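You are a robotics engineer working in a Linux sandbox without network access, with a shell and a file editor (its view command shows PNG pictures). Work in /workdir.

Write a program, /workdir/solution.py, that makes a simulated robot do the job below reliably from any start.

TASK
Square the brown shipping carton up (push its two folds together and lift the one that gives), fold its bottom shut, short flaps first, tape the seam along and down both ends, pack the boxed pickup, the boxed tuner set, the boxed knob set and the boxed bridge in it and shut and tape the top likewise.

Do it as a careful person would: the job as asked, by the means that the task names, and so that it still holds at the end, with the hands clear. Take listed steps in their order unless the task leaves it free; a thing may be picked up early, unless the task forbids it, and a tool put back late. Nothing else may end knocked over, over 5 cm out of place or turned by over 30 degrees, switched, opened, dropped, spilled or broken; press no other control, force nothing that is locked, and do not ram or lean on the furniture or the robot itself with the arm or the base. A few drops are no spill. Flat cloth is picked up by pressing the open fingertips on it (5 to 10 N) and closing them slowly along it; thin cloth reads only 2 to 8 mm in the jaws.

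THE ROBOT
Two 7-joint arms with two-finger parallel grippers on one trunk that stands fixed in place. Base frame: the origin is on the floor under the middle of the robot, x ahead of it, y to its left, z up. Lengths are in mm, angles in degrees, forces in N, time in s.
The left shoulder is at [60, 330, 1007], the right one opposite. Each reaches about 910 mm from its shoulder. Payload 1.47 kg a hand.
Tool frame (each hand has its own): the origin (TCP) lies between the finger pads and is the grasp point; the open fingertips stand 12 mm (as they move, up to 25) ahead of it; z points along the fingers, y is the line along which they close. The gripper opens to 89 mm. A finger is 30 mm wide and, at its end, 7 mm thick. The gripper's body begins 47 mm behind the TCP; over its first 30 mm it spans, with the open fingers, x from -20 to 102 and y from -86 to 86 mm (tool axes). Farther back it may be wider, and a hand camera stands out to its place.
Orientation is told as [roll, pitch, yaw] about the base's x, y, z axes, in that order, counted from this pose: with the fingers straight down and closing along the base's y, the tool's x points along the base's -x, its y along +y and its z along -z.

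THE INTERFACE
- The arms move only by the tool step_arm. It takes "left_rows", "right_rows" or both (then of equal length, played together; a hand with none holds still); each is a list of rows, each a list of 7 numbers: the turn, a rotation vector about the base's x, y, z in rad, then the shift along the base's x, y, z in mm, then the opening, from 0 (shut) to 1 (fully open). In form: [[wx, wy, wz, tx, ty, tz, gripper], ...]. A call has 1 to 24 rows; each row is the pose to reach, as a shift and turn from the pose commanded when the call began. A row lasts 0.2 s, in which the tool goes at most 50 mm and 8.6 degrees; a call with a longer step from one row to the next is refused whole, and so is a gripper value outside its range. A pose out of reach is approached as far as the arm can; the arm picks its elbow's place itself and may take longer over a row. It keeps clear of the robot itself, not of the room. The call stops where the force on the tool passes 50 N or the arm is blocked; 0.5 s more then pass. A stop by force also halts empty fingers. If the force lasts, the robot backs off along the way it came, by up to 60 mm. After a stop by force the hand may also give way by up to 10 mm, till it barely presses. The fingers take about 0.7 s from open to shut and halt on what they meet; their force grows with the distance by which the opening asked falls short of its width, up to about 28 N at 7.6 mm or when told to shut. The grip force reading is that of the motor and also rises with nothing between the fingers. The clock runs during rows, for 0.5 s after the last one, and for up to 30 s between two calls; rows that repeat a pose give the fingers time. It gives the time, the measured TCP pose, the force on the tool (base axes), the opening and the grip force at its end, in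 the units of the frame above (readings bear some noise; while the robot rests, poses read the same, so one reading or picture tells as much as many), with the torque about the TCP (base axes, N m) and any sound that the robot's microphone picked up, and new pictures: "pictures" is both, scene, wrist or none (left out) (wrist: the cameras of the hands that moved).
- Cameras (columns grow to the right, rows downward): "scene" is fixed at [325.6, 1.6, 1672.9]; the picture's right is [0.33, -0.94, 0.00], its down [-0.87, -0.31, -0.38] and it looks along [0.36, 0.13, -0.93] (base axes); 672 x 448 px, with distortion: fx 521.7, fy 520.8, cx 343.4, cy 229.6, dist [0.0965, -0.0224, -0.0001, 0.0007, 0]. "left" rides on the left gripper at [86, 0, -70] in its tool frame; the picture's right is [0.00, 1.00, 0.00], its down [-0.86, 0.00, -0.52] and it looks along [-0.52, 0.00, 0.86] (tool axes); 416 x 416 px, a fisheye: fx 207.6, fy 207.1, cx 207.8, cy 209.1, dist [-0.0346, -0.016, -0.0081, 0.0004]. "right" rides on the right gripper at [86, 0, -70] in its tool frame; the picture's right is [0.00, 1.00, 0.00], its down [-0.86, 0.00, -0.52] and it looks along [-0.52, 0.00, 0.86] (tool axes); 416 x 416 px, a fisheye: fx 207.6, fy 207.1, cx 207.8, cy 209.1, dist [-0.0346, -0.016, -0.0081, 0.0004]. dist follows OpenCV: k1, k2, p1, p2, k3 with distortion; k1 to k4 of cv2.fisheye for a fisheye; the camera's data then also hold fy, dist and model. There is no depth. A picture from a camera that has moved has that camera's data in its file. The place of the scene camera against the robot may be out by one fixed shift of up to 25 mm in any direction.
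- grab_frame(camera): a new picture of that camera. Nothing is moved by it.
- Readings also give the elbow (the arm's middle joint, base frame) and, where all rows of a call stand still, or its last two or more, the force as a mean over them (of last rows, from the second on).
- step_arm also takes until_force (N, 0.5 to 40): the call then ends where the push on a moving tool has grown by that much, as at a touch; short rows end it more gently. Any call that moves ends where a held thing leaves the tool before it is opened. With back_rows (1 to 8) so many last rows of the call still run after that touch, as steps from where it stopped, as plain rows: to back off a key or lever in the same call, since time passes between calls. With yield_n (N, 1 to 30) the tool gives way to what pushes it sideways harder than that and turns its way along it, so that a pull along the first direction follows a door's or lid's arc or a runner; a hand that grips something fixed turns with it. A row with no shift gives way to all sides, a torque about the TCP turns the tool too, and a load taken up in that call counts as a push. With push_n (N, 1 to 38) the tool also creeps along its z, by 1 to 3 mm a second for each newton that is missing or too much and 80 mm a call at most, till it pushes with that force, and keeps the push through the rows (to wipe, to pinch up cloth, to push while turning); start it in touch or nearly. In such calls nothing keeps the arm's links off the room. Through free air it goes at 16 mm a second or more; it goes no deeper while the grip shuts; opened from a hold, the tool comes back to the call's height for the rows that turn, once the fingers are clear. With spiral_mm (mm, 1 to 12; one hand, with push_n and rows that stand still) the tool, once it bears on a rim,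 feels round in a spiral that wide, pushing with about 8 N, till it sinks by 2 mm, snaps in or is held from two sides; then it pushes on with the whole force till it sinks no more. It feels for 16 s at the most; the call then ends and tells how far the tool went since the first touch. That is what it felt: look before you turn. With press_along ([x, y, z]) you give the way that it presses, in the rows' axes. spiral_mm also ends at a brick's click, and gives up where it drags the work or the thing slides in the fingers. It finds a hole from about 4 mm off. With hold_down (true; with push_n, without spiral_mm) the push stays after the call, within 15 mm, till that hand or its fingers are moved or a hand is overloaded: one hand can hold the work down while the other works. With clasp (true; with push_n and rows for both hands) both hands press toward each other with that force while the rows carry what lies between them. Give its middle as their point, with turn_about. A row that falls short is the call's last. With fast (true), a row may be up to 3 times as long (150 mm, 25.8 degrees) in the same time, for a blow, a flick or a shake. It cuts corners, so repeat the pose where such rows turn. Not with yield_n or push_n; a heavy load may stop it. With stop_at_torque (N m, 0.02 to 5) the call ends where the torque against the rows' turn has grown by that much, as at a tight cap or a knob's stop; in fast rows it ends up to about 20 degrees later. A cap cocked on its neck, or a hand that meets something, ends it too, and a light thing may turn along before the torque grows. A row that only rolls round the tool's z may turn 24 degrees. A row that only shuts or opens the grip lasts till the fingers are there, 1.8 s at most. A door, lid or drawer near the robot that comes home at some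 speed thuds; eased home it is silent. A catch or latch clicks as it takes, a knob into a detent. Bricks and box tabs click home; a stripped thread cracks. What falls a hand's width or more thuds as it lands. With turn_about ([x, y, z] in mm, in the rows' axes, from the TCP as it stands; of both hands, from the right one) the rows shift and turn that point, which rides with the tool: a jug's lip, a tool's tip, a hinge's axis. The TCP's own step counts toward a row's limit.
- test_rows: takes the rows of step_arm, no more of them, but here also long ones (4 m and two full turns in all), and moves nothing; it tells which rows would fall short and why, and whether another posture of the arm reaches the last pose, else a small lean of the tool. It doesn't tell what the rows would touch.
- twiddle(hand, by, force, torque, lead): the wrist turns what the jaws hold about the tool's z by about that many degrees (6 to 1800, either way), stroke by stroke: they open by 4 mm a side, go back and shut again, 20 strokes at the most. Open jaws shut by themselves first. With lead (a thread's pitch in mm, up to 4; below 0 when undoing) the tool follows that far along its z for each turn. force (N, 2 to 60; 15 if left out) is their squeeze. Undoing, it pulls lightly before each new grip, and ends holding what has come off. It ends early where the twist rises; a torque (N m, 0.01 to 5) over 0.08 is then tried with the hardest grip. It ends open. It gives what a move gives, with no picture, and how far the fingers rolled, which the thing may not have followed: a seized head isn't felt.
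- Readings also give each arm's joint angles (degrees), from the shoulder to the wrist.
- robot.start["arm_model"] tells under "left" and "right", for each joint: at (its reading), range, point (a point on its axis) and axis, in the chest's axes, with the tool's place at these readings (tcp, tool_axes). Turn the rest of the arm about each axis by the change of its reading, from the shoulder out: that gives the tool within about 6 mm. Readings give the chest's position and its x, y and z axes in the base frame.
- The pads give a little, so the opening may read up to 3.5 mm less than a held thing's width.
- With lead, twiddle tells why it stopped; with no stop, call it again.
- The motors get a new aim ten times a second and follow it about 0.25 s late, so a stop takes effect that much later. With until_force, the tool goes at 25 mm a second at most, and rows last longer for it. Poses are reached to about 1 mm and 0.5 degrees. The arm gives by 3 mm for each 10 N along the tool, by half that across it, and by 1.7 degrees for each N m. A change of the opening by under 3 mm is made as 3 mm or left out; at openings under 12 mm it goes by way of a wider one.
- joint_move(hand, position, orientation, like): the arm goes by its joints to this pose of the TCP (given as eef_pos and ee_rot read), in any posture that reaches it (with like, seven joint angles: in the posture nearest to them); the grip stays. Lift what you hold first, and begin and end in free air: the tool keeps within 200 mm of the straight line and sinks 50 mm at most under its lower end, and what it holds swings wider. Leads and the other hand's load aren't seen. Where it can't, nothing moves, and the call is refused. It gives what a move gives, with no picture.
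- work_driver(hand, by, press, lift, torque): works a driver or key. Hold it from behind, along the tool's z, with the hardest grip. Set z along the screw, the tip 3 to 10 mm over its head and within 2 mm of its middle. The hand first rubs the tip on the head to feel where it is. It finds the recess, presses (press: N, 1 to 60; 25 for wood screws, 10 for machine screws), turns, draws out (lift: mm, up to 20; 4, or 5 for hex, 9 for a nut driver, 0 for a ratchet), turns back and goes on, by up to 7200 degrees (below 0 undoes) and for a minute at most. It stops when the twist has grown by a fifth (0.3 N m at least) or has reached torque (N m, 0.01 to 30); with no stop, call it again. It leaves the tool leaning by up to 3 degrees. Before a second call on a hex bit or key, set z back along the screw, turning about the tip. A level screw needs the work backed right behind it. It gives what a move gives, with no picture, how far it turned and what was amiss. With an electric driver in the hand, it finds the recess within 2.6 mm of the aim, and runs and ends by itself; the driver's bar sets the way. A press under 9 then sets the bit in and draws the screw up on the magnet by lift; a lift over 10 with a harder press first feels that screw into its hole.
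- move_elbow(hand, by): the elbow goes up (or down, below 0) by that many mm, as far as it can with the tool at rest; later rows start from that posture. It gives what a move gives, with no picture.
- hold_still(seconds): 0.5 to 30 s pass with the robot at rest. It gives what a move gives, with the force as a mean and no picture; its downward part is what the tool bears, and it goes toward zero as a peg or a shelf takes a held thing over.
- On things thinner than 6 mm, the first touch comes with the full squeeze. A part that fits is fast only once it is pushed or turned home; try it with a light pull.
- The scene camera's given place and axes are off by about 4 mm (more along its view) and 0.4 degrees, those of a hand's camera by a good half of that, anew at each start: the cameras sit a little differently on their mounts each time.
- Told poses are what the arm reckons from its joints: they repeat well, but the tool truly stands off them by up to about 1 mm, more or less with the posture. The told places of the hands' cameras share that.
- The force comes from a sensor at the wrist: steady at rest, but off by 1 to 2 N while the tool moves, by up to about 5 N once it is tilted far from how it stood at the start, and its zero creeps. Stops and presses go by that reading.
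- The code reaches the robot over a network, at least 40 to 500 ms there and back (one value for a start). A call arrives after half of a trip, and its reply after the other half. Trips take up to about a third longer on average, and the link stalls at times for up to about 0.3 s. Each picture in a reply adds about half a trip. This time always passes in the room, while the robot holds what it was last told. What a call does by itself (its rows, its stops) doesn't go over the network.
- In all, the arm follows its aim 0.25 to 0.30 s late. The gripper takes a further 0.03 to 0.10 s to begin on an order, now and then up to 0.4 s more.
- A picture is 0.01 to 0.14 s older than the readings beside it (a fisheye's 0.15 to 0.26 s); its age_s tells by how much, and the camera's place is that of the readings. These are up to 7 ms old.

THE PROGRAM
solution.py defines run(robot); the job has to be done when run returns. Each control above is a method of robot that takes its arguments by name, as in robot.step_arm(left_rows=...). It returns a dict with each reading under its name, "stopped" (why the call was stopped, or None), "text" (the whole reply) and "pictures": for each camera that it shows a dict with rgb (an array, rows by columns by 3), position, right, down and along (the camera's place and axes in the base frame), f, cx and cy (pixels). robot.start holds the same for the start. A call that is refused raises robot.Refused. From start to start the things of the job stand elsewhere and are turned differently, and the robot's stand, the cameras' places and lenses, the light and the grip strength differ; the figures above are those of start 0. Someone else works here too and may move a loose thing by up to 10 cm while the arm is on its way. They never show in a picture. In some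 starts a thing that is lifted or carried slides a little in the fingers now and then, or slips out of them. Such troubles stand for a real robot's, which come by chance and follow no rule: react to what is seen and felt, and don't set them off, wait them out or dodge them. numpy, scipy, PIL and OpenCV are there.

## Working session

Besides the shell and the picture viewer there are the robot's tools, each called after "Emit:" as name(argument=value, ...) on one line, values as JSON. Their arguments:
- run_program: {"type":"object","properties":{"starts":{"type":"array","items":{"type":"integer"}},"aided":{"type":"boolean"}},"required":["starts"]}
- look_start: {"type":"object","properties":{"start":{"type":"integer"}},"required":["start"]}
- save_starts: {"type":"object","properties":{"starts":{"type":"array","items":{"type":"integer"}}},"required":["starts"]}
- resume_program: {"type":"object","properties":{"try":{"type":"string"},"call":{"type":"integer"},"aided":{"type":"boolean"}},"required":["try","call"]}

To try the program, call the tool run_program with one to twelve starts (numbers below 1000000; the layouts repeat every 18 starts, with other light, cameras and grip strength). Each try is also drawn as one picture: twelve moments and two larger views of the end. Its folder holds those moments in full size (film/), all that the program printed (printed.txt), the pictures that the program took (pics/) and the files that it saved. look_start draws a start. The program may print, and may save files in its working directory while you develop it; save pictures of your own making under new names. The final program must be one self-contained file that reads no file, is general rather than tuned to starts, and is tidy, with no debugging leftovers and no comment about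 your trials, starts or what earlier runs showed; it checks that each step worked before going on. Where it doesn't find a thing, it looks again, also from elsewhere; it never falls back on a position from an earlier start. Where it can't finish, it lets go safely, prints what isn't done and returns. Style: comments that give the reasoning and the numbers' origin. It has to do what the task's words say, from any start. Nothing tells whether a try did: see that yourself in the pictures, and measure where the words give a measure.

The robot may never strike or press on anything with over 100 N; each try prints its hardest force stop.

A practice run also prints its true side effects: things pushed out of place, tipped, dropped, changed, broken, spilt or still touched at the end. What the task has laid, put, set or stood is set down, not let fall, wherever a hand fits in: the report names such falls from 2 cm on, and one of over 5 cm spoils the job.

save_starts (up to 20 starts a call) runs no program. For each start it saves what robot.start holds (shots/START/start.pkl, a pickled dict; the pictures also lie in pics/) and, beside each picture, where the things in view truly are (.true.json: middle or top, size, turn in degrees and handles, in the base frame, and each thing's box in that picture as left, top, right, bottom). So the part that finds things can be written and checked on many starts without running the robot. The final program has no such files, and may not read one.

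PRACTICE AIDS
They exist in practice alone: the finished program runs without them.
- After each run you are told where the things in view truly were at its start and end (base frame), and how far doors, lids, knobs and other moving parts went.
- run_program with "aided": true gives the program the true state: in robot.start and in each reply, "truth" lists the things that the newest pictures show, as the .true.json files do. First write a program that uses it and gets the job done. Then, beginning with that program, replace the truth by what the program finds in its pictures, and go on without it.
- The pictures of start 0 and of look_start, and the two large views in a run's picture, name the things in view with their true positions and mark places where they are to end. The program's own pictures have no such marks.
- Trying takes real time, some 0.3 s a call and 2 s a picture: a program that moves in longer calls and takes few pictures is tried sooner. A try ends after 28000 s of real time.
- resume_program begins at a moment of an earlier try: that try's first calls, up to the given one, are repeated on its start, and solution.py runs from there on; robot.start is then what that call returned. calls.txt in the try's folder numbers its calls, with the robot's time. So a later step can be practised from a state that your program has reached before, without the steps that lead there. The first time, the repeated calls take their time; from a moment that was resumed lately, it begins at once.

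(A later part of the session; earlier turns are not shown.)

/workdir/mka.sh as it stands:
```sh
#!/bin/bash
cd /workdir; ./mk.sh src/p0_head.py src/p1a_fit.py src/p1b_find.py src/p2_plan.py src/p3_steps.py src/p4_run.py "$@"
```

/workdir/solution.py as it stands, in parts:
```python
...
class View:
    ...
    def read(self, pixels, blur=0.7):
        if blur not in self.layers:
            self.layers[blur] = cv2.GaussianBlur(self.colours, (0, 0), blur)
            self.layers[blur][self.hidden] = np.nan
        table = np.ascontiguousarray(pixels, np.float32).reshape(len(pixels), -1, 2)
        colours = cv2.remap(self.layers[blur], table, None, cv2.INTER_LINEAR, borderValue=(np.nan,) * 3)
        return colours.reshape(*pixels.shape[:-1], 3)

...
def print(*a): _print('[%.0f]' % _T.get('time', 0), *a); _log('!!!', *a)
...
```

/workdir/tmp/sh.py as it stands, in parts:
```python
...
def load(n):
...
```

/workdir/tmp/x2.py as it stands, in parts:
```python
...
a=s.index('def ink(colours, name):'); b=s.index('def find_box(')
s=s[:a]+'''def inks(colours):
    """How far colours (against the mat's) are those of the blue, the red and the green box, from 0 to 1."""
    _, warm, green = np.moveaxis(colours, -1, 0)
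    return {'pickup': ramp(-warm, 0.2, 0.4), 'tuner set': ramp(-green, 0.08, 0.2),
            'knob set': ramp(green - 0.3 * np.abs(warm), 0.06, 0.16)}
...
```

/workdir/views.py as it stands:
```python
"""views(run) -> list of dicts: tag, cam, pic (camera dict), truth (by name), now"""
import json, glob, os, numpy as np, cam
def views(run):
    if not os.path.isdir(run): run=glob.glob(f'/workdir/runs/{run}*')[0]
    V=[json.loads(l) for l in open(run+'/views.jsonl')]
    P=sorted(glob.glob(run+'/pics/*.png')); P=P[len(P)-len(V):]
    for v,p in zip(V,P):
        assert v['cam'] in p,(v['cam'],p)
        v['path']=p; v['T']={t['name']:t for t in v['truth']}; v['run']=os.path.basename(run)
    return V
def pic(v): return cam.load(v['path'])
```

```bash
cd /workdir && cat src/p4_run.py
```

```text
# ------------------------------------------------------------------ the job

# Places (x, y of the left hand, lean ahead) from which the two cameras together see the whole bench.
VIEWPOINTS = (520, 200, 0), (600, 150, 25), (560, 420, 25), (430, 300, 0)


def viewpoint(x, y, lean):
    return lambda side: Pose(np.array([x, y * side, 1060.0]), turn(Y, -lean) @ leaning(side * Y), 1.0)


def end_view(carton, end, hand):
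    """A pose from which a camera sees the tape on an end wall."""
    out = HANDS[hand] * carton.u
    if end > 0:
        return within_reach(hand, Pose(carton.at(125, 0, LID + 60) + 70 * out, leaning(out + carton.e), 1.0))
    return Pose(carton.at(-195, 0, LID + 65), turn(carton.u, -25) @ leaning(out + 0.1 * carton.e), 1.0)


class Job:
    """The steps in their order. Each is checked by sight, and tried again if it has not worked."""

    def __init__(self, robot):
        self.arms = Arms(robot)
        self.eyes = Eyes(robot, self.arms)
        self.gun = Gun(self.arms, self.eyes)
        self.bench, self.unseen = None, []
        self.flat = self.site = self.carton = None      # where the carton lies, where it is to stand, where it stands
        self.flaps, self.views = OPEN, []               # the last look at the standing carton
        self.levels = {1: FLOOR, -1: FLOOR}             # the top of the stack at each end
        self.grasp = self.seat = None                   # where the box in work was taken, and where it was left
        self.strips = 0                                 # strips laid on this seam without trouble

    def steps(self):
        """(what, how, check) of each step."""
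        def shutting(end):
            return [('fold the short %s flaps' % end, self.fold_short, partial(self.creased, ('far', 'near'), 36)),
                    ('fold the long %s flaps' % end, self.fold_long, partial(self.creased, ('left', 'right'), 28)),
                    ('tape the %s' % end, self.tape, self.taped),
                    ('put the gun back', self.restore_gun, self.gun_at_home)]

        return [('square the carton up', self.square, self.stands), *shutting('bottom'),
                ('turn the carton over', self.turn_over, self.upright),
                *(('pack the ' + name, partial(self.pack, name), partial(self.packed, name)) for name in BOXES),
                *shutting('top')]

    def achieve(self, what, how, check):
        def attempt(action):
            try:
                return action()
            except Trouble as trouble:
                print('Trying to %s: %s.' % (what, trouble))
                self.let_go()
                self.survey()
                return False

        for _ in range(5):
            attempt(how)
            if attempt(check):
                return
        raise Trouble('five tries to %s failed' % what)

    def let_go(self):
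        """Set down whatever is held, and take both hands up."""
        arms = self.arms
        for _ in range(3):
            try:
                if arms.clasping:
                    arms.clasping = False
                    lowest = min(hand_outline(pose)[:, 2].min() for pose in arms.aim.values())
                    arms.move(mm=5, until=5, **{h: shifted(pose, min(0, TABLE + 3 - lowest) * Z) for h, pose in arms.aim.items()})
                    apart = 25 * unit((arms.aim['left'].p - arms.aim['right'].p) * (1, 1, 0))
                    arms.move(mm=6, **{h: shifted(arms.aim[h], side * apart) for h, side in HANDS.items()})
                if arms.holding['right'] == 'gun':
                    self.gun.put_back() if self.gun.seat else self.gun.release()
                for hand in HANDS:
                    if arms.holding[hand]:
                        return_box(arms, hand, self.grasp)
                arms.move(mm=8, **{h: shifted(pose, -25 * pose.R[:, 2]) for h, pose in arms.aim.items() if pose.p[2] < 1000})
                self.rise()
                return
            except Trouble as trouble:
                print('Letting go: %s.' % trouble)

    # Looking

    def rise(self):
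        height = (self.carton.c[2] if self.carton else ON_FLAPS) + LONG_RISE + LONG_FLAP + 40
        self.arms.move(**{h: over(h, pose, height) for h, pose in self.arms.aim.items() if pose.p[2] < height - 1})

    def travel(self, pose):
        """Both hands go up over the flaps, and on to `pose(side)`."""
        self.rise()
        try:
            self.arms.move(**{h: self.arms.swing(h, pose(side)) for h, side in HANDS.items()})
        except FellShort:       # a joint is at its limit, and only another posture gets there
            for hand, side in HANDS.items():
                self.arms.joint_move(hand, pose(side))
            self.arms.both(pose)
        for hand in HANDS:
            self.arms.elbow_up(hand)

    def wake(self):
        first = viewpoint(*VIEWPOINTS[0])
        for hand, side in HANDS.items():
            self.arms.joint_move(hand, first(side))
        self.arms.both(first)
        for hand in HANDS:
            self.eyes.calibrate(hand)
        self.survey()
        self.need(*self.unseen)
        self.gun.home = self.bench.gun

    def survey(self):
        """Find all that lies on the bench, from one viewpoint after another as long as something is missing."""
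        views = []
        standing = [self.carton.corners(HALF_LONG, HALF_WIDE, LONG_RISE + LONG_FLAP)] if self.carton else []
        self.unseen = ['gun', *(self.bench.boxes if self.bench else BOXES), *(() if self.carton else ['carton'])]
        for point in VIEWPOINTS:
            self.travel(viewpoint(*point))
            views += self.eyes.views(standing)
            self.bench = self.bench or find_bench(views)
            if self.bench:
                # A doubtful match counts only once all the views are in.
                least = 0.6 if point is VIEWPOINTS[-1] else 0.65
                self.unseen = [name for name in self.unseen if not self.spot(name, views, self.bench.area, least)]
                self.unseen += self.bench.mistaken(self.unseen)
            if not self.unseen:
                return

    def spot(self, name, views, area, least=0.65):
        """Look for a thing in an area, and note and tell where it is seen. `least` is the score asked of a box."""
        bench = self.bench
        if name == 'carton':
            seen = find_flat(views, area, self.flat)
            self.flat = seen or self.flat
        elif name == 'gun':
            seen = find_gun(views, area, bench.gun)
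            bench.gun = seen or bench.gun
        else:
            seen = find_box(views, area, name, bench.gun, bench.boxes[name], bool(self.grasp), least)
            bench.boxes[name] = seen or bench.boxes[name]
        return seen

    def need(self, *names):
        missing = [name for name in names if name in self.unseen]
        if missing:
            raise Trouble('not to be seen: ' + ', '.join(missing))

    def approach(self, name, last, radius, **stops):
        """Go down to a thing, looking at each stop, since someone may move it. Tells just where it is."""
        for poses in zip(*stops.values()):
            self.arms.move(**dict(zip(stops, poses)))
            # From close up the hand's shade dulls the edges, but a match counts only at the thing's last place.
            seen = self.spot(name, [self.eyes.view(hand) for hand in stops], around(last, radius), 0.5)
            if not seen or seen.off(last) > 12:
                raise Trouble('the %s is no longer where it was' % name)
        return seen

    def look(self, *states):
        """Look at the standing carton from both sides, or else from above; its flaps may be in these states."""
        last = self.carton
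        for pose in (lambda side: Pose(last.at(0, 100 * side, 215), leaning(side * last.u, 25), 1.0),
                     viewpoint(*VIEWPOINTS[0])):
            self.travel(pose)
            if self.see(self.eyes.views(), *states):
                return
        raise Trouble('the carton is not to be seen as it should stand')

    def see(self, views, *states):
        found = find_carton(views, self.carton, states)
        if found:
            (self.carton, self.flaps), self.views = found, views
        return bool(found)

    def bends(self, names):
        return [flap_angle(self.views, self.carton, self.flaps, name) for name in names]

    # The carton

    def square(self):
        arms, self.site = self.arms, None
        for _ in range(5):
            self.need('carton')
            mirror = 1 if self.flat.e[0] > 0 else -1
            flat = Place(*self.flat.c, wrap(self.flat.yaw, 180))
            site = self.bench.taping_place(ON_FLAPS)
            goal = self.bench.squaring_place(flat, mirror, site)
            stop = on_top if goal.off(flat) > 1 else beside_fold
            seen = self.approach('carton', self.flat, 300, **{h: [on_top(flat, side, 85)] for h, side in HANDS.items()})
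            flat = Place(*seen.c, wrap(seen.yaw, 180))
            arms.both(lambda side: [stop(flat, side, 85), stop(flat, side, 22)])
            if stop is beside_fold:
                self.site = site
                square_up(arms, flat, mirror, site)
                return
            slide_flat(arms, flat, goal)
            self.survey()
        raise Trouble('it does not slide to where the fingers have room')

    def stands(self):
        if not self.site:
            return False
        self.carton = self.site
        try:
            self.look(OPEN)
        except Trouble:
            self.carton = None
            raise
        return True

    def fold_short(self):
        if self.carton.c[2] < ON_FLAPS - 1:
            self.shift(self.bench.taping_place(UPRIGHT, self.carton))
        self.look(OPEN, HALF_FOLDED)
        # Over a stack, a flap can go past flat only until its edge comes down on the box.
        deepest = {end: min(125, 94 + math.degrees(math.asin(min(1, (CEILING - level) / SHORT_FLAP))))
                   for end, level in self.levels.items()}
        fold_short_flaps(self.arms, self.carton, dict(zip((1, -1), self.bends(('far', 'near')))), deepest)

    def fold_long(self):
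        self.strips = 0
        fold_long_flaps(self.arms, self.carton, self.bends(('left', 'right')))

    def creased(self, names, least):
        self.look(OPEN, HALF_FOLDED, FOLDED)
        return min(self.bends(names)) > least

    def turn_over(self):
        self.look(SHUT)
        turn_over(self.arms, self.carton, self.site)
        self.carton = self.site.raised(UPRIGHT)

    def upright(self):
        if self.carton.c[2] > UPRIGHT + 1:
            return False
        self.look(OPEN)
        return True

    def shift(self, goal):
        if goal is not self.carton:
            self.look(OPEN)
            slide_carton(self.arms, self.carton, goal)
            self.carton = goal
            self.look(OPEN)

    # The tape

    def ready_gun(self):
        """A gun that has fallen is first laid as the hand needs it."""
        for _ in range(3):
            self.need('gun')
            if self.bench.gun_is_ready(self.carton):
                return
            arms, way = self.arms, self.bench.way_to_gun(self.carton)
            if not way:
                break
            grasp, goal = way
            self.rise()
            self.park('left')
            arms.move(right=arms.swing('right', over('right', grasp, max(CARRY_HEIGHT, arms.aim['right'].p[2]))))
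            arms.elbow_up('right')
            arms.move(mm=25, right=[shifted(grasp, -k * grasp.R[:, 2]) for k in (90, 50)])
            self.gun.relay(grasp, self.bench.gun, goal)
            self.survey()
        raise Trouble('the gun lies where the hand cannot take it')

    def fetch_gun(self):
        arms, place = self.arms, self.bench.gun
        above = Pose(place.at(30, 0, 150), leaning(place.e), 0.55)
        arms.move(right=[Pose(above.p + 100 * Z, leaning(place.e - place.u), 0.55), above])
        arms.elbow_up('right')
        place = self.approach('gun', place, 240, right=[above, shifted(gun_grasp(place), 65 * Z)])
        arms.move(right=shifted(gun_grasp(place), 50 * Z))
        self.gun.take(place)

    def return_gun(self):
        self.gun.put_back()
        if not self.spot('gun', [self.eyes.view('right')], around(self.gun.home, 240)):
            raise Trouble('the gun is not where it was laid')

    def gun_at_home(self):
        gun, home = self.bench.gun, self.gun.home
        return 'gun' not in self.unseen and max(norm(gun.at(*corner) - home.at(*corner)) for corner in ((-100, 0), (100, 80))) < 30

    def restore_gun(self):
        if not self.gun_at_home():
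            self.ready_gun()
            self.fetch_gun()
            self.return_gun()

    def tape(self):
        self.ready_gun()
        self.look(FOLDED, SHUT)
        hold_shut(self.arms, self.carton)
        if not self.see(self.eyes.views(), SHUT):
            raise Trouble('the flaps are not shut under the hand')
        self.fetch_gun()
        self.gun.tape(self.carton)
        self.strips += 1
        self.return_gun()

    def taped(self):
        self.look(FOLDED, SHUT)
        carton = self.carton
        if self.flaps is not SHUT or not tape_shows(self.views, carton.at(-100, 0, LID), carton.at(100, 0, LID), carton.u):
            return False
        hands = min((dict(zip((1, -1), order)) for order in itertools.permutations(HANDS)),
                    key=lambda hands: sum(strain(hand, end_view(carton, end, hand)) for end, hand in hands.items()))
        self.arms.move(**{hand: self.arms.swing(hand, end_view(carton, end, hand)) for end, hand in hands.items()})
        ends = [tape_shows([self.eyes.view(hand)], *(carton.at(end * HALF_LONG, 0, LID - down) for down in (6, 38)), carton.u)
                for end, hand in hands.items()]
        # In the walls' shade the tape can be too faint to see. Two strips laid by feel will do then.
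        return all(ends) or self.strips > 1

    # The boxes

    def park(self, hand):
        """A hand makes room for the other, and keeps the carton in view."""
        side = HANDS[hand]
        pose = Pose(self.carton.at(-60, 230 * side, 230), leaning(side * self.carton.u, 20), 1.0)
        if norm(pose.p - self.arms.aim[hand].p) > 30:
            self.arms.move(**{hand: self.arms.swing(hand, pose)})

    def fetch(self, name):
        """Grasp a box and lift it, after making room for the hand if need be. Tells which hand has it."""
        arms, bench = self.arms, self.bench
        for _ in range(10):
            self.need(name)
            box, way = bench.boxes[name], bench.way_to(name, self.carton)
            if not way:
                goal = bench.packing_place(name, self.carton)
                if not goal:
                    break
                self.shift(goal)
                continue
            hand, pose, pulled = way
            self.park(OTHER[hand])
            arms.move(**{hand: arms.swing(hand, over(hand, pose))})
            seen = self.approach(name, box, 130, **{hand: [over(hand, pose, TABLE + 150), shifted(pose, 33 * Z)]})
            pose = moved_with(pose, box, seen)
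            arms.move(**{hand: shifted(pose, 28 * Z)})
            if not pulled:
                self.grasp = pose
                grasp_box(arms, hand, seen, pose)
                return hand
            slide_box(arms, hand, pose, pulled)
            if not self.spot(name, [self.eyes.view(hand)], around(seen, 290)):
                self.survey()
        raise Trouble('no hand gets at it')

    def stow(self, hand, box):
        """Set a held box on its own stack or, if something is in the way there, wherever the flaps will shut over it."""
        arms, own = self.arms, BOXES[box.name][1]
        for end, lenient in ((own, False), (own, True), (-own, True)):
            level = self.levels[end]
            arms.move(**{hand: arms.swing(hand, over(hand, stack_pose(self.carton, box.size, end, level, 14)))})
            held = arms.pose(hand)
            load = held.p + np.array(list(itertools.product((-HAND_BACK, 45), (-28, 28), (8, 50)))) @ held.R.T
            if not self.see(self.eyes.views([load]), OPEN):
                raise Trouble('the carton is not to be seen')
            level = set_box(arms, hand, box, self.carton, end, level, CEILING - 4 - level - box.size[2] if lenient else 14)
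            if level:
                return end, level
        raise Trouble('something in the carton is in its way')

    def pack(self, name):
        hand = self.fetch(name)
        try:
            self.seat = (hand, *self.stow(hand, self.bench.boxes[name]))
        except Dropped as drop:
            self.survey()
            if name in self.unseen and self.carton.gap(drop.where[None], HALF_LONG, HALF_WIDE) < 30:
                self.seat = hand, BOXES[name][1], self.levels[BOXES[name][1]]
            raise

    def packed(self, name):
        """The box shows where it was set, or it was last over the carton and is nowhere on the bench."""
        if not self.seat:
            return False
        (hand, end, level), box, self.seat = self.seat, self.bench.boxes[name], None
        views = self.eyes.views()
        self.see(views, OPEN)
        pose = stack_pose(self.carton, box.size, end, level, 2)
        x, y, _ = pose.p + (box.size[0] / 2 - HAND_BACK) * pose.R[:, 0]
        guesses = (box.at_place(Place(x, y, level + box.size[2] / 2, bearing(pose.R[:, 0]) + half)) for half in (0, 180))
        if best_of((fit_box([views[hand == 'right']], guess, 15, 15) for guess in guesses), 0.62):
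            self.levels[end] = level + box.size[2]
        else:
            self.survey()
            if name not in self.unseen:
                return False
        self.grasp = None
        del self.bench.boxes[name]
        return True


def run(robot):
    job = Job(robot)
    to_do = job.steps()
    try:
        job.wake()
        while to_do:
            job.achieve(*to_do[0])
            del to_do[0]
    except Trouble as trouble:
        print('Stopped: %s. Not done: %s.' % (trouble, '; '.join(step[0] for step in to_do)))
    job.let_go()
```

```bash
cd /workdir && cp -r src tmp/src_ctx14a && ./mka.sh && wc -l solution.py && grep -nE "truth|open\(|pickle|json|dev\b" solution.py; python3 -m pyflakes solution.py 2>&1 | head; ./py -c "import ast,sys; ast.parse(open('/workdir/solution.py').read()); print('ok')"; tail -16 solution.py; cp solution.py tmp/final_v1.py
```

```text
built
2095 solution.py
python3.13: No module named pyflakes
ok
        self.grasp = None
        del self.bench.boxes[name]
        return True


def run(robot):
    job = Job(robot)
    to_do = job.steps()
    try:
        job.wake()
        while to_do:
            job.achieve(*to_do[0])
            del to_do[0]
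    except Trouble as trouble:
        print('Stopped: %s. Not done: %s.' % (trouble, '; '.join(step[0] for step in to_do)))
    job.let_go()
```

Emit:
run_program(starts=[306,307,308,309,310,311])

```text
start 306: the program ran to its end; ended at 678 s after 390 calls; force stops 0; side effects: none; picture: runs/060_start306/film.png
truly, at the start (base frame, mm): boxed pickup middle [758.0, 323.0, 758.0], turned 79.0 degrees; brown shipping carton inside top [570.0, 120.0, 818.0], turned -90.0 degrees; boxed tuner set middle [822.0, 186.0, 757.0], turned -99.0 degrees; boxed knob set middle [638.0, 279.0, 755.0], turned 81.0 degrees; boxed bridge middle [824.0, -74.0, 754.0], turned 12.0 degrees; brown shipping carton back bottom flap middle [526.0, -30.0, 751.0], turned to 0.0 degrees (shut 90.0, open 0.0); brown shipping carton back wall middle [615.0, -30.0, 751.0], turned to 178.0 degrees (shut 90.0, open 0.0); red tape gun middle [614.0, -232.0, 769.0], turned 0.0 degrees; brown shipping carton left bottom flap middle [530.0, 150.0, 748.0], turned to 0.0 degrees (shut 90.0, open 0.0); brown shipping carton front bottom flap middle [526.0, 120.0, 742.0], turned to 0.0 degrees (shut 90.0, open 0.0); brown shipping carton back top flap middle [704.0, -30.0, 751.0], turned to 0.0 degrees (shut 90.0, open 0.0); brown shipping carton left wall middle [615.0, 150.0, 748.0], turned to 2.0 degrees (shut 90.0, open 0.0)
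truly, at the end (base frame, mm): brown shipping carton middle [562.0, 138.0, 792.0], turned -9.0 degrees; brown shipping carton right top flap middle [619.0, 50.0, 839.0], turned to 89.7 degrees (shut 90.0, open 0.0); brown shipping carton back top flap middle [548.0, 23.0, 843.0], turned to 89.8 degrees (shut 90.0, open 0.0); brown shipping carton left top flap middle [484.0, 74.0, 839.0], turned to 89.7 degrees (shut 90.0, open 0.0); brown shipping carton right wall middle [657.0, 45.0, 792.0], turned to 88.2 degrees (shut 90.0, open 0.0); brown shipping carton left wall middle [446.0, 78.0, 792.0], turned to 88.2 degrees (shut 90.0, open 0.0); brown shipping carton front top flap middle [556.0, 100.0, 843.0], turned to 89.9 degrees (shut 90.0, open 0.0); brown shipping carton back wall middle [542.0, -15.0, 792.0], turned to 91.8 degrees (shut 90.0, open 0.0); red tape gun middle [612.0, -232.0, 769.0], turned 1.0 degrees; carton leaflet middle [1004.0, 30.0, 873.0], turned -90.0 degrees
truly, parts that move: brown shipping carton back bottom flap turns from 90 (shut) to 0 (open) degrees: 0 at the start, -0.3 to 90.1 on the way, 90 at the end; brown shipping carton back wall turns from 90 (shut) to 0 (open) degrees: 178 at the start, 45 to 178 on the way, 91.8 at the end; brown shipping carton left bottom flap turns from 90 (shut) to 0 (open) degrees: 0 at the start, 0 to 123 on the way, 89.7 at the end; brown shipping carton front bottom flap turns from 90 (shut) to 0 (open) degrees: 0 at the start, 0 to 90.1 on the way, 90 at the end; brown shipping carton back top flap turns from 90 (shut) to 0 (open) degrees: 0 at the start, -0.8 to 89.9 on the way, 89.8 at the end; brown shipping carton left wall turns from 90 (shut) to 0 (open) degrees: 2 at the start, 2 to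 135 on the way, 88.2 at the end; brown shipping carton left top flap turns from 90 (shut) to 0 (open) degrees: 0 at the start, 0 to 110 on the way, 89.7 at the end; brown shipping carton front top flap turns from 90 (shut) to 0 (open) degrees: 0 at the start, 0 to 89.9 on the way, 89.9 at the end
Trying to tape the top: no tape came off the roll.

start 307: the program ran to its end; ended at 643 s after 330 calls; force stops 0; side effects: none; picture: runs/060_start307/film.png
truly, at the start (base frame, mm): brown shipping carton middle [533.0, 5.0, 742.0], turned -114.0 degrees; boxed pickup middle [736.0, 195.0, 758.0], turned -135.0 degrees; brown shipping carton inside top [492.0, 23.0, 818.0], turned -114.0 degrees; boxed tuner set middle [604.0, 268.0, 757.0], turned -77.0 degrees; boxed knob set middle [732.0, 52.0, 755.0], turned 118.0 degrees; boxed bridge middle [710.0, -127.0, 754.0], turned -95.0 degrees; brown shipping carton back wall middle [471.0, -132.0, 751.0], turned to 178.0 degrees (shut 90.0, open 0.0); brown shipping carton back bottom flap middle [390.0, -95.0, 751.0], turned to 0.0 degrees (shut 90.0, open 0.0); brown shipping carton back top flap middle [552.0, -168.0, 751.0], turned to 0.0 degrees (shut 90.0, open 0.0); wound copper coil middle [605.0, 450.0, 746.0], turned -90.0 degrees; brown shipping carton front bottom flap middle [452.0, 42.0, 742.0], turned to 0.0 degrees (shut 90.0, open 0.0); brown shipping carton left wall middle [545.0, 32.0, 748.0], turned to 2.0 degrees (shut 90.0, open 0.0); flat ceramic magnet middle [655.0, 450.0, 743.0], turned -90.0 degrees; brown shipping carton left bottom flap middle [468.0, 67.0, 748.0], turned to 0.0 degrees (shut 90.0, open 0.0); brown shipping carton front top flap middle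 [614.0, -32.0, 742.0], turned to 0.0 degrees (shut 90.0, open 0.0); red tape gun middle [578.0, -278.0, 769.0], turned 1.0 degrees
truly, at the end (base frame, mm): brown shipping carton middle [513.0, 114.0, 792.0], turned -7.0 degrees; brown shipping carton right top flap middle [575.0, 28.0, 839.0], turned to 89.7 degrees (shut 90.0, open 0.0); brown shipping carton back top flap middle [504.0, -1.0, 843.0], turned to 90.0 degrees (shut 90.0, open 0.0); brown shipping carton right wall middle [613.0, 24.0, 792.0], turned to 87.8 degrees (shut 90.0, open 0.0); brown shipping carton left top flap middle [439.0, 48.0, 839.0], turned to 89.7 degrees (shut 90.0, open 0.0); brown shipping carton left wall middle [401.0, 51.0, 792.0], turned to 87.8 degrees (shut 90.0, open 0.0); brown shipping carton front top flap middle [509.0, 76.0, 843.0], turned to 89.9 degrees (shut 90.0, open 0.0); brown shipping carton back wall middle [500.0, -39.0, 792.0], turned to 92.2 degrees (shut 90.0, open 0.0); red tape gun middle [576.0, -279.0, 769.0], turned 2.0 degrees; carton leaflet middle [940.0, -26.0, 873.0], turned -86.0 degrees
truly, parts that move: brown shipping carton back wall turns from 90 (shut) to 0 (open) degrees: 178 at the start, 45 to 178 on the way, 92.2 at the end; brown shipping carton back bottom flap turns from 90 (shut) to 0 (open) degrees: 0 at the start, -1 to 90.3 on the way, 90 at the end; brown shipping carton back top flap turns from 90 (shut) to 0 (open) degrees: 0 at the start, -1.4 to 90 on the way, 90 at the end; brown shipping carton front bottom flap turns from 90 (shut) to 0 (open) degrees: 0 at the start, -1.2 to 90.3 on the way, 90 at the end; brown shipping carton left wall turns from 90 (shut) to 0 (open) degrees: 2 at the start, 2 to 135 on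 the way, 87.8 at the end; brown shipping carton left bottom flap turns from 90 (shut) to 0 (open) degrees: 0 at the start, 0 to 121 on the way, 89.7 at the end; brown shipping carton front top flap turns from 90 (shut) to 0 (open) degrees: 0 at the start, -1.2 to 89.9 on the way, 89.9 at the end; brown shipping carton left top flap turns from 90 (shut) to 0 (open) degrees: 0 at the start, 0 to 109.1 on the way, 89.7 at the end

start 308: the program ran to its end; ended at 661 s after 330 calls; force stops 0; side effects: none; picture: runs/060_start308/film.png
truly, at the start (base frame, mm): brown shipping carton middle [476.0, -118.0, 742.0], turned -82.0 degrees; boxed pickup middle [536.0, 108.0, 758.0], turned -160.0 degrees; brown shipping carton inside top [432.0, -124.0, 818.0], turned -82.0 degrees; boxed tuner set middle [686.0, 133.0, 757.0], turned -130.0 degrees; boxed knob set middle [727.0, -193.0, 755.0], turned 38.0 degrees; boxed bridge middle [756.0, -336.0, 754.0], turned -128.0 degrees; red tape gun middle [528.0, -424.0, 769.0], turned -8.0 degrees; brown shipping carton back wall middle [497.0, -266.0, 751.0], turned to 178.0 degrees (shut 90.0, open 0.0); brown shipping carton back top flap middle [585.0, -254.0, 751.0], turned to 0.0 degrees (shut 90.0, open 0.0); brown shipping carton back bottom flap middle [409.0, -279.0, 751.0], turned to 0.0 degrees (shut 90.0, open 0.0); brown shipping carton left top flap middle [556.0, -76.0, 748.0], turned to 0.0 degrees (shut 90.0, open 0.0); brown shipping carton left wall middle [472.0, -88.0, 748.0], turned to 2.0 degrees (shut 90.0, open 0.0); brown shipping carton front top flap middle [564.0, -105.0, 742.0], turned to 0.0 degrees (shut 90.0, open 0.0); brown shipping carton left bottom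 flap middle [388.0, -100.0, 748.0], turned to 0.0 degrees (shut 90.0, open 0.0); brown shipping carton front bottom flap middle [388.0, -130.0, 742.0], turned to 0.0 degrees (shut 90.0, open 0.0); wound copper coil middle [605.0, 300.0, 746.0], turned -90.0 degrees
truly, at the end (base frame, mm): brown shipping carton middle [534.0, -4.0, 792.0], turned -1.0 degrees; brown shipping carton right top flap middle [604.0, -83.0, 839.0], turned to 89.7 degrees (shut 90.0, open 0.0); brown shipping carton front top flap middle [534.0, -42.0, 843.0], turned to 89.7 degrees (shut 90.0, open 0.0); brown shipping carton left top flap middle [467.0, -80.0, 839.0], turned to 89.7 degrees (shut 90.0, open 0.0); brown shipping carton right wall middle [642.0, -82.0, 792.0], turned to 88.4 degrees (shut 90.0, open 0.0); brown shipping carton left wall middle [428.0, -80.0, 792.0], turned to 88.4 degrees (shut 90.0, open 0.0); brown shipping carton back top flap middle [537.0, -120.0, 843.0], turned to 89.5 degrees (shut 90.0, open 0.0); brown shipping carton back wall middle [536.0, -158.0, 792.0], turned to 91.6 degrees (shut 90.0, open 0.0); carton leaflet middle [951.0, -147.0, 873.0], turned -94.0 degrees; flat ceramic magnet middle [655.0, 300.0, 743.0], turned -90.0 degrees; wound copper coil middle [605.0, 300.0, 746.0], turned -90.0 degrees
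truly, parts that move: brown shipping carton back wall turns from 90 (shut) to 0 (open) degrees: 178 at the start, 45 to 178 on the way, 91.6 at the end; brown shipping carton back top flap turns from 90 (shut) to 0 (open) degrees: 0 at the start, -0.3 to 90 on the way, 89.5 at the end; brown shipping carton back bottom flap turns from 90 (shut) to 0 (open) degrees: 0 at the start, -1.1 to 90.3 on the way, 90 at the end; brown shipping carton left top flap turns from 90 (shut) to 0 (open) degrees: 0 at the start, 0 to 109.6 on the way, 89.7 at the end; brown shipping carton left wall turns from 90 (shut) to 0 (open) degrees: 2 at the start, 2 to 135 on the way, 88.4 at the end; brown shipping carton front top flap turns from 90 (shut) to 0 (open) degrees: 0 at the start, 0 to 89.7 on the way, 89.7 at the end; brown shipping carton left bottom flap turns from 90 (shut) to 0 (open) degrees: 0 at the start, 0 to 123.5 on the way, 89.7 at the end; brown shipping carton front bottom flap turns from 90 (shut) to 0 (open) degrees: 0 at the start, -1.1 to 90.3 on the way, 90 at the end

start 309: the program ran to its end; ended at 621 s after 324 calls; force stops 0; side effects: none; picture: runs/060_start309/film.png
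truly, at the start (base frame, mm): boxed pickup middle [625.0, 246.0, 758.0], turned -153.0 degrees; brown shipping carton inside top [365.0, 166.0, 818.0], turned -102.0 degrees; boxed tuner set middle [688.0, 113.0, 757.0], turned 88.0 degrees; boxed knob set middle [555.0, -67.0, 755.0], turned 111.0 degrees; boxed bridge middle [694.0, -188.0, 754.0], turned -118.0 degrees; brown shipping carton left top flap middle [498.0, 169.0, 748.0], turned to 0.0 degrees (shut 90.0, open 0.0); brown shipping carton left wall middle [415.0, 187.0, 748.0], turned to 2.0 degrees (shut 90.0, open 0.0); wound copper coil middle [505.0, 450.0, 746.0], turned -90.0 degrees; flat ceramic magnet middle [555.0, 450.0, 743.0], turned -90.0 degrees; brown shipping carton front top flap middle [496.0, 139.0, 742.0], turned to 0.0 degrees (shut 90.0, open 0.0); brown shipping carton back top flap middle [466.0, -8.0, 751.0], turned to 0.0 degrees (shut 90.0, open 0.0); brown shipping carton left bottom flap middle [332.0, 204.0, 748.0], turned to 0.0 degrees (shut 90.0, open 0.0); brown shipping carton front bottom flap middle [322.0, 175.0, 742.0], turned to 0.0 degrees (shut 90.0, open 0.0); brown shipping carton back wall middle [379.0, 11.0, 751.0], turned to 178.0 degrees (shut 90.0, open 0.0); red tape gun middle [396.0, -257.0, 769.0], turned -4.0 degrees; steel pole piece middle [711.0, 498.0, 756.0], turned -90.0 degrees
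truly, at the end (base frame, mm): brown shipping carton middle [506.0, 147.0, 792.0], turned -6.0 degrees; brown shipping carton right top flap middle [569.0, 62.0, 839.0], turned to 90.0 degrees (shut 90.0, open 0.0); brown shipping carton back top flap middle [500.0, 32.0, 843.0], turned to 90.2 degrees (shut 90.0, open 0.0); brown shipping carton left top flap middle [433.0, 79.0, 839.0], turned to 90.0 degrees (shut 90.0, open 0.0); brown shipping carton right wall middle [607.0, 59.0, 792.0], turned to 87.5 degrees (shut 90.0, open 0.0); brown shipping carton left wall middle [395.0, 82.0, 792.0], turned to 87.5 degrees (shut 90.0, open 0.0); brown shipping carton front top flap middle [502.0, 109.0, 843.0], turned to 90.3 degrees (shut 90.0, open 0.0); brown shipping carton back wall middle [496.0, -6.0, 792.0], turned to 92.5 degrees (shut 90.0, open 0.0); carton leaflet middle [853.0, 94.0, 873.0], turned -90.0 degrees; red tape gun middle [396.0, -256.0, 769.0], turned -4.0 degrees
truly, parts that move: brown shipping carton left top flap turns from 90 (shut) to 0 (open) degrees: 0 at the start, 0 to 108.8 on the way, 90 at the end; brown shipping carton left wall turns from 90 (shut) to 0 (open) degrees: 2 at the start, 2 to 135 on the way, 87.5 at the end; brown shipping carton front top flap turns from 90 (shut) to 0 (open) degrees: 0 at the start, -1.2 to 90.3 on the way, 90.3 at the end; brown shipping carton back top flap turns from 90 (shut) to 0 (open) degrees: 0 at the start, -1.5 to 90.3 on the way, 90.2 at the end; brown shipping carton left bottom flap turns from 90 (shut) to 0 (open) degrees: 0 at the start, 0 to 124.2 on the way, 89.7 at the end; brown shipping carton front bottom flap turns from 90 (shut) to 0 (open) degrees: 0 at the start, 0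 to 90.3 on the way, 90 at the end; brown shipping carton back wall turns from 90 (shut) to 0 (open) degrees: 178 at the start, 45 to 178 on the way, 92.5 at the end; brown shipping carton back bottom flap turns from 90 (shut) to 0 (open) degrees: 0 at the start, -0.1 to 90.3 on the way, 90 at the end

start 310: the program ran to its end; ended at 730 s after 348 calls; force stops 0; side effects: none; picture: runs/060_start310/film.png
truly, at the start (base frame, mm): boxed pickup middle [758.0, 165.0, 758.0], turned -164.0 degrees; brown shipping carton inside top [613.0, 30.0, 818.0], turned 98.0 degrees; boxed tuner set middle [781.0, -78.0, 757.0], turned -122.0 degrees; boxed knob set middle [564.0, -168.0, 755.0], turned 90.0 degrees; boxed bridge middle [670.0, -233.0, 754.0], turned -12.0 degrees; brown shipping carton back top flap middle [460.0, 159.0, 751.0], turned to 0.0 degrees (shut 90.0, open 0.0); brown shipping carton back wall middle [548.0, 172.0, 751.0], turned to 178.0 degrees (shut 90.0, open 0.0); brown shipping carton back bottom flap middle [636.0, 184.0, 751.0], turned to 0.0 degrees (shut 90.0, open 0.0); wound copper coil middle [655.0, 350.0, 746.0], turned -90.0 degrees; brown shipping carton front top flap middle [481.0, 11.0, 742.0], turned to 0.0 degrees (shut 90.0, open 0.0); brown shipping carton left top flap middle [489.0, -19.0, 748.0], turned to 0.0 degrees (shut 90.0, open 0.0); brown shipping carton left wall middle [573.0, -6.0, 748.0], turned to 2.0 degrees (shut 90.0, open 0.0); flat ceramic magnet middle [705.0, 350.0, 743.0], turned -90.0 degrees; brown shipping carton front bottom flap middle [657.0, 36.0, 742.0], turned to 0.0 degrees (shut 90.0, open 0.0); brown shipping carton left bottom flap middle [657.0, 6.0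, 748.0], turned to 0.0 degrees (shut 90.0, open 0.0); red tape gun middle [585.0, -388.0, 769.0], turned -4.0 degrees
truly, at the end (base frame, mm): brown shipping carton middle [497.0, -40.0, 792.0], turned 175.0 degrees; brown shipping carton left top flap middle [569.0, 30.0, 839.0], turned to 89.8 degrees (shut 90.0, open 0.0); brown shipping carton front top flap middle [500.0, -2.0, 843.0], turned to 90.0 degrees (shut 90.0, open 0.0); brown shipping carton left wall middle [608.0, 28.0, 792.0], turned to 88.3 degrees (shut 90.0, open 0.0); brown shipping carton right top flap middle [433.0, 43.0, 839.0], turned to 89.8 degrees (shut 90.0, open 0.0); brown shipping carton right wall middle [395.0, 45.0, 792.0], turned to 88.3 degrees (shut 90.0, open 0.0); brown shipping carton back top flap middle [502.0, 75.0, 843.0], turned to 90.1 degrees (shut 90.0, open 0.0); brown shipping carton back wall middle [505.0, 113.0, 792.0], turned to 91.7 degrees (shut 90.0, open 0.0); carton leaflet middle [965.0, -81.0, 873.0], turned -84.0 degrees; red tape gun middle [584.0, -387.0, 769.0], turned -4.0 degrees; wound copper coil middle [655.0, 350.0, 746.0], turned -90.0 degrees
truly, parts that move: brown shipping carton back top flap turns from 90 (shut) to 0 (open) degrees: 0 at the start, -1 to 90.1 on the way, 90.1 at the end; brown shipping carton back wall turns from 90 (shut) to 0 (open) degrees: 178 at the start, 45 to 178 on the way, 91.7 at the end; brown shipping carton back bottom flap turns from 90 (shut) to 0 (open) degrees: 0 at the start, -0.1 to 90.3 on the way, 90 at the end; brown shipping carton front top flap turns from 90 (shut) to 0 (open) degrees: 0 at the start, -1.2 to 90.1 on the way, 90 at the end; brown shipping carton left top flap turns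 from 90 (shut) to 0 (open) degrees: 0 at the start, 0 to 110.4 on the way, 89.8 at the end; brown shipping carton left wall turns from 90 (shut) to 0 (open) degrees: 2 at the start, 2 to 135 on the way, 88.3 at the end; brown shipping carton front bottom flap turns from 90 (shut) to 0 (open) degrees: 0 at the start, -0.1 to 90.3 on the way, 90 at the end; brown shipping carton left bottom flap turns from 90 (shut) to 0 (open) degrees: 0 at the start, 0 to 123 on the way, 89.7 at the end

start 311: the program ran to its end; ended at 706 s after 387 calls; force stops 0; side effects: none; picture: runs/060_start311/film.png
truly, at the start (base frame, mm): boxed pickup middle [675.0, 104.0, 758.0], turned 0.0 degrees; brown shipping carton inside top [528.0, -73.0, 818.0], turned -86.0 degrees; boxed tuner set middle [840.0, -34.0, 757.0], turned -145.0 degrees; boxed knob set middle [818.0, -161.0, 755.0], turned -90.0 degrees; boxed bridge middle [804.0, -281.0, 754.0], turned -61.0 degrees; brown shipping carton left bottom flap middle [486.0, -45.0, 748.0], turned to 0.0 degrees (shut 90.0, open 0.0); brown shipping carton back bottom flap middle [495.0, -225.0, 751.0], turned to 0.0 degrees (shut 90.0, open 0.0); brown shipping carton left wall middle [570.0, -39.0, 748.0], turned to 2.0 degrees (shut 90.0, open 0.0); brown shipping carton front bottom flap middle [484.0, -76.0, 742.0], turned to 0.0 degrees (shut 90.0, open 0.0); brown shipping carton back wall middle [584.0, -219.0, 751.0], turned to 178.0 degrees (shut 90.0, open 0.0); brown shipping carton left top flap middle [655.0, -33.0, 748.0], turned to 0.0 degrees (shut 90.0, open 0.0); wound copper coil middle [705.0, 300.0, 746.0], turned -90.0 degrees; brown shipping carton front top flap middle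 [661.0, -63.0, 742.0], turned to 0.0 degrees (shut 90.0, open 0.0); flat ceramic magnet middle [755.0, 300.0, 743.0], turned -90.0 degrees; brown shipping carton back top flap middle [672.0, -212.0, 751.0], turned to 0.0 degrees (shut 90.0, open 0.0)
truly, at the end (base frame, mm): brown shipping carton middle [548.0, 27.0, 792.0], turned -14.0 degrees; brown shipping carton right top flap middle [598.0, -66.0, 839.0], turned to 89.8 degrees (shut 90.0, open 0.0); brown shipping carton back top flap middle [525.0, -86.0, 843.0], turned to 90.0 degrees (shut 90.0, open 0.0); brown shipping carton right wall middle [636.0, -74.0, 792.0], turned to 87.8 degrees (shut 90.0, open 0.0); brown shipping carton left top flap middle [465.0, -30.0, 839.0], turned to 89.8 degrees (shut 90.0, open 0.0); brown shipping carton left wall middle [428.0, -22.0, 792.0], turned to 87.8 degrees (shut 90.0, open 0.0); brown shipping carton front top flap middle [538.0, -10.0, 843.0], turned to 90.1 degrees (shut 90.0, open 0.0); brown shipping carton back wall middle [516.0, -123.0, 792.0], turned to 92.2 degrees (shut 90.0, open 0.0); red tape gun middle [657.0, -427.0, 769.0], turned -1.0 degrees; carton leaflet middle [1042.0, -206.0, 873.0], turned -98.0 degrees
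truly, parts that move: brown shipping carton left bottom flap turns from 90 (shut) to 0 (open) degrees: 0 at the start, 0 to 121.8 on the way, 89.7 at the end; brown shipping carton back bottom flap turns from 90 (shut) to 0 (open) degrees: 0 at the start, -1 to 90.3 on the way, 90 at the end; brown shipping carton left wall turns from 90 (shut) to 0 (open) degrees: 2 at the start, 2 to 135 on the way, 87.8 at the end; brown shipping carton front bottom flap turns from 90 (shut) to 0 (open) degrees: 0 at the start, -1.2 to 90.2 on the way, 90 at the end; brown shipping carton back wall turns from 90 (shut) to 0 (open) degrees: 178 at the start, 45 to 178 on the way, 92.2 at the end; brown shipping carton left top flap turns from 90 (shut) to 0 (open) degrees: 0 at the start, 0 to 110.4 on the way, 89.8 at the end; brown shipping carton front top flap turns from 90 (shut) to 0 (open) degrees: 0 at the start, -1.3 to 90.1 on the way, 90.1 at the end; brown shipping carton back top flap turns from 90 (shut) to 0 (open) degrees: 0 at the start, -1.5 to 90.1 on the way, 90 at the end
```

View /workdir/runs/060_start306/film.png

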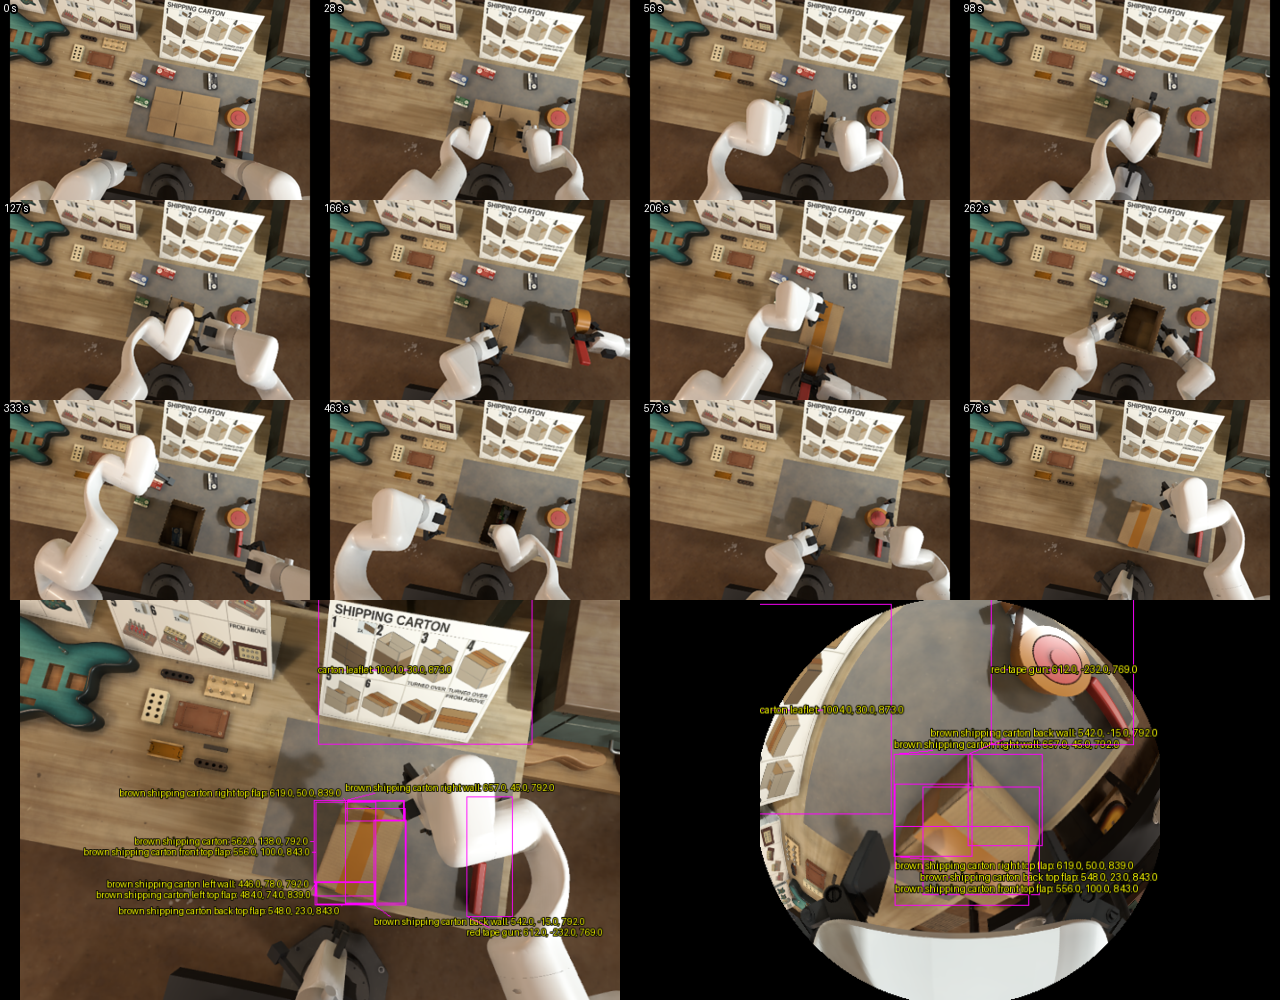

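```bash
cd /workdir; ls runs/060_start306 runs/060_start306/film; ls runs/060_start306/pics | wc -l; ls runs/060_start306/pics | tail -20; cat runs/060_*/printed.txt; cat tmp/ends.py; tail -5 runs/060_start306/calls.txt
```

```text
runs/060_start306:
calls.txt
film
film.png
pics
printed.txt
solution.py

runs/060_start306/film:
00_0s.png
01_28s.png
02_56s.png
03_98s.png
04_127s.png
05_166s.png
06_206s.png
07_262s.png
08_333s.png
09_463s.png
10_573s.png
11_678s.png
208
391_right.json
391_right.png
399_right.json
399_right.png
401_right.json
401_right.png
407_right.json
407_right.png
422_right.json
422_right.png
427_right.json
427_right.png
431_left.json
431_left.png
432_right.json
432_right.png
434_right.json
434_right.png
435_left.json
435_left.png
Trying to tape the top: no tape came off the roll.
import sys,glob,json
from PIL import Image
import views as VW
rows=[]
for d in sorted(sum((glob.glob('/workdir/runs/%s*'%r) for r in sys.argv[1:]),[])):
    V=[v for v in VW.views(d) if v['tag'].endswith('taped') and v['cam']!='scene']
    rows.append([Image.fromarray(VW.pic(v)['rgb']).crop((58,20,358,320)) for v in V[:2]+V[-2:]])
W=Image.new('RGB',(1200,300*len(rows)))
for j,r in enumerate(rows):
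    for i,im in enumerate(r): W.paste(im,(300*i,300*j))
W.save('tmp/a.png')
386 675.4 s step_arm
387 675.4 s grab_frame
388 675.5 s grab_frame
389 676.9 s step_arm
390 677.8 s step_arm
```

```bash
cd /workdir && cat > tmp/audit.py <<'EOF'
"""Montage per run: bottom seam, bottom ends, packed contents, top seam, top ends."""
import sys,glob,json,numpy as np
from PIL import Image, ImageDraw
rows=[]
for d in sorted(sum((glob.glob('/workdir/runs/%s*'%r) for r in sys.argv[1:]),[])):
    P=[]
    for f in sorted(glob.glob(d+'/pics/*.json'), key=lambda f:int(f.split('/')[-1].split('_')[0])):
        if 'scene' in f or 'true' in f: continue
        j=json.load(open(f)); P.append((f[:-5]+'.png',np.array(j['position']),np.array(j['along'])))
    def far(z): return [i for i,(f,p,a) in enumerate(P) if abs(p[2]-z)<2 and abs(a[2]+0.86)<0.02 and a[0]<-0.15 and abs(a[1])>0.2]
    b,t=far(866+52.75+60+70),far(792.75+52.75+60+70)
    row=[]
    for idx in (b,t):
        if idx:
            i=idx[-1]; row+= [P[i-1][0],P[i][0],P[i+1][0]] if i+1<len(P) else [P[i-1][0],P[i][0]]
    # packed contents: the last look from both sides before the short top flaps are folded
    looks=[i for i,(f,p,a) in enumerate(P) if b and i>b[-1] and abs(p[2]-(792.75+215+70*0.906-86*0.4226))<3]
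    print(d,b,t,looks,len(P))
    rows.append((d,row))
W=Image.new('RGB',(260*6,260*len(rows)))
for j,(d,r) in enumerate(rows):
    for i,f in enumerate(r): W.paste(Image.open(f).crop((68,40,348,320)).resize((260,260)),(260*i,260*j))
    ImageDraw.Draw(W).text((2,260*j+2),d.split('/')[-1],fill='yellow')
W.save('tmp/a.png')
EOF
./py tmp/audit.py 060
```

```text
/workdir/runs/060_start306 [33] [101] [37, 38, 69, 70, 71, 72, 73, 74, 75, 76, 78, 86, 87, 88, 89, 91, 99, 100] 103
/workdir/runs/060_start307 [33] [82] [37, 38, 63, 64, 65, 66, 67, 68, 69, 70, 72, 80, 81] 84
/workdir/runs/060_start308 [33] [82] [37, 38, 63, 64, 65, 66, 67, 68, 69, 70, 72, 80, 81] 84
/workdir/runs/060_start309 [29] [82] [33, 34, 59, 60, 61, 62, 63, 64, 65, 66, 67, 68, 69, 70, 72, 80, 81] 84
/workdir/runs/060_start310 [37] [89] [41, 42, 70, 71, 72, 73, 74, 75, 76, 77, 79, 87, 88] 91
/workdir/runs/060_start311 [29] [96] [33, 34, 77, 78, 79, 80, 81, 82, 83, 84, 86, 94, 95] 98
```

```bash
cd /workdir && ./py - <<'EOF'
import re
s=open('tmp/audit.py').read()
s=s.replace("""    print(d,b,t,looks,len(P))
    rows.append((d,row))""","""    first=[i for i in looks if i>b[-1]+8]
    if first: row.insert(3,P[first[0]][0])
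    print(d,b,t,len(P))
    rows.append((d,row))""").replace("260*6,260*len","230*7,230*len").replace("(260,260)),(260*i,260*j)","(230,230)),(230*i,230*j)").replace("260*j+2","230*j+2")
s=s.replace("i=idx[-1]; row+= [P[i-1][0],P[i][0],P[i+1][0]] if i+1<len(P) else [P[i-1][0],P[i][0]]","i=idx[-1]; row+= [P[i-1][0],P[i][0],P[min(i+1,len(P)-1)][0]]")
open('tmp/audit.py','w').write(s)
EOF
./py tmp/audit.py 060
```

```text
/workdir/runs/060_start306 [33] [101] 103
/workdir/runs/060_start307 [33] [82] 84
/workdir/runs/060_start308 [33] [82] 84
/workdir/runs/060_start309 [29] [82] 84
/workdir/runs/060_start310 [37] [89] 91
/workdir/runs/060_start311 [29] [96] 98
```

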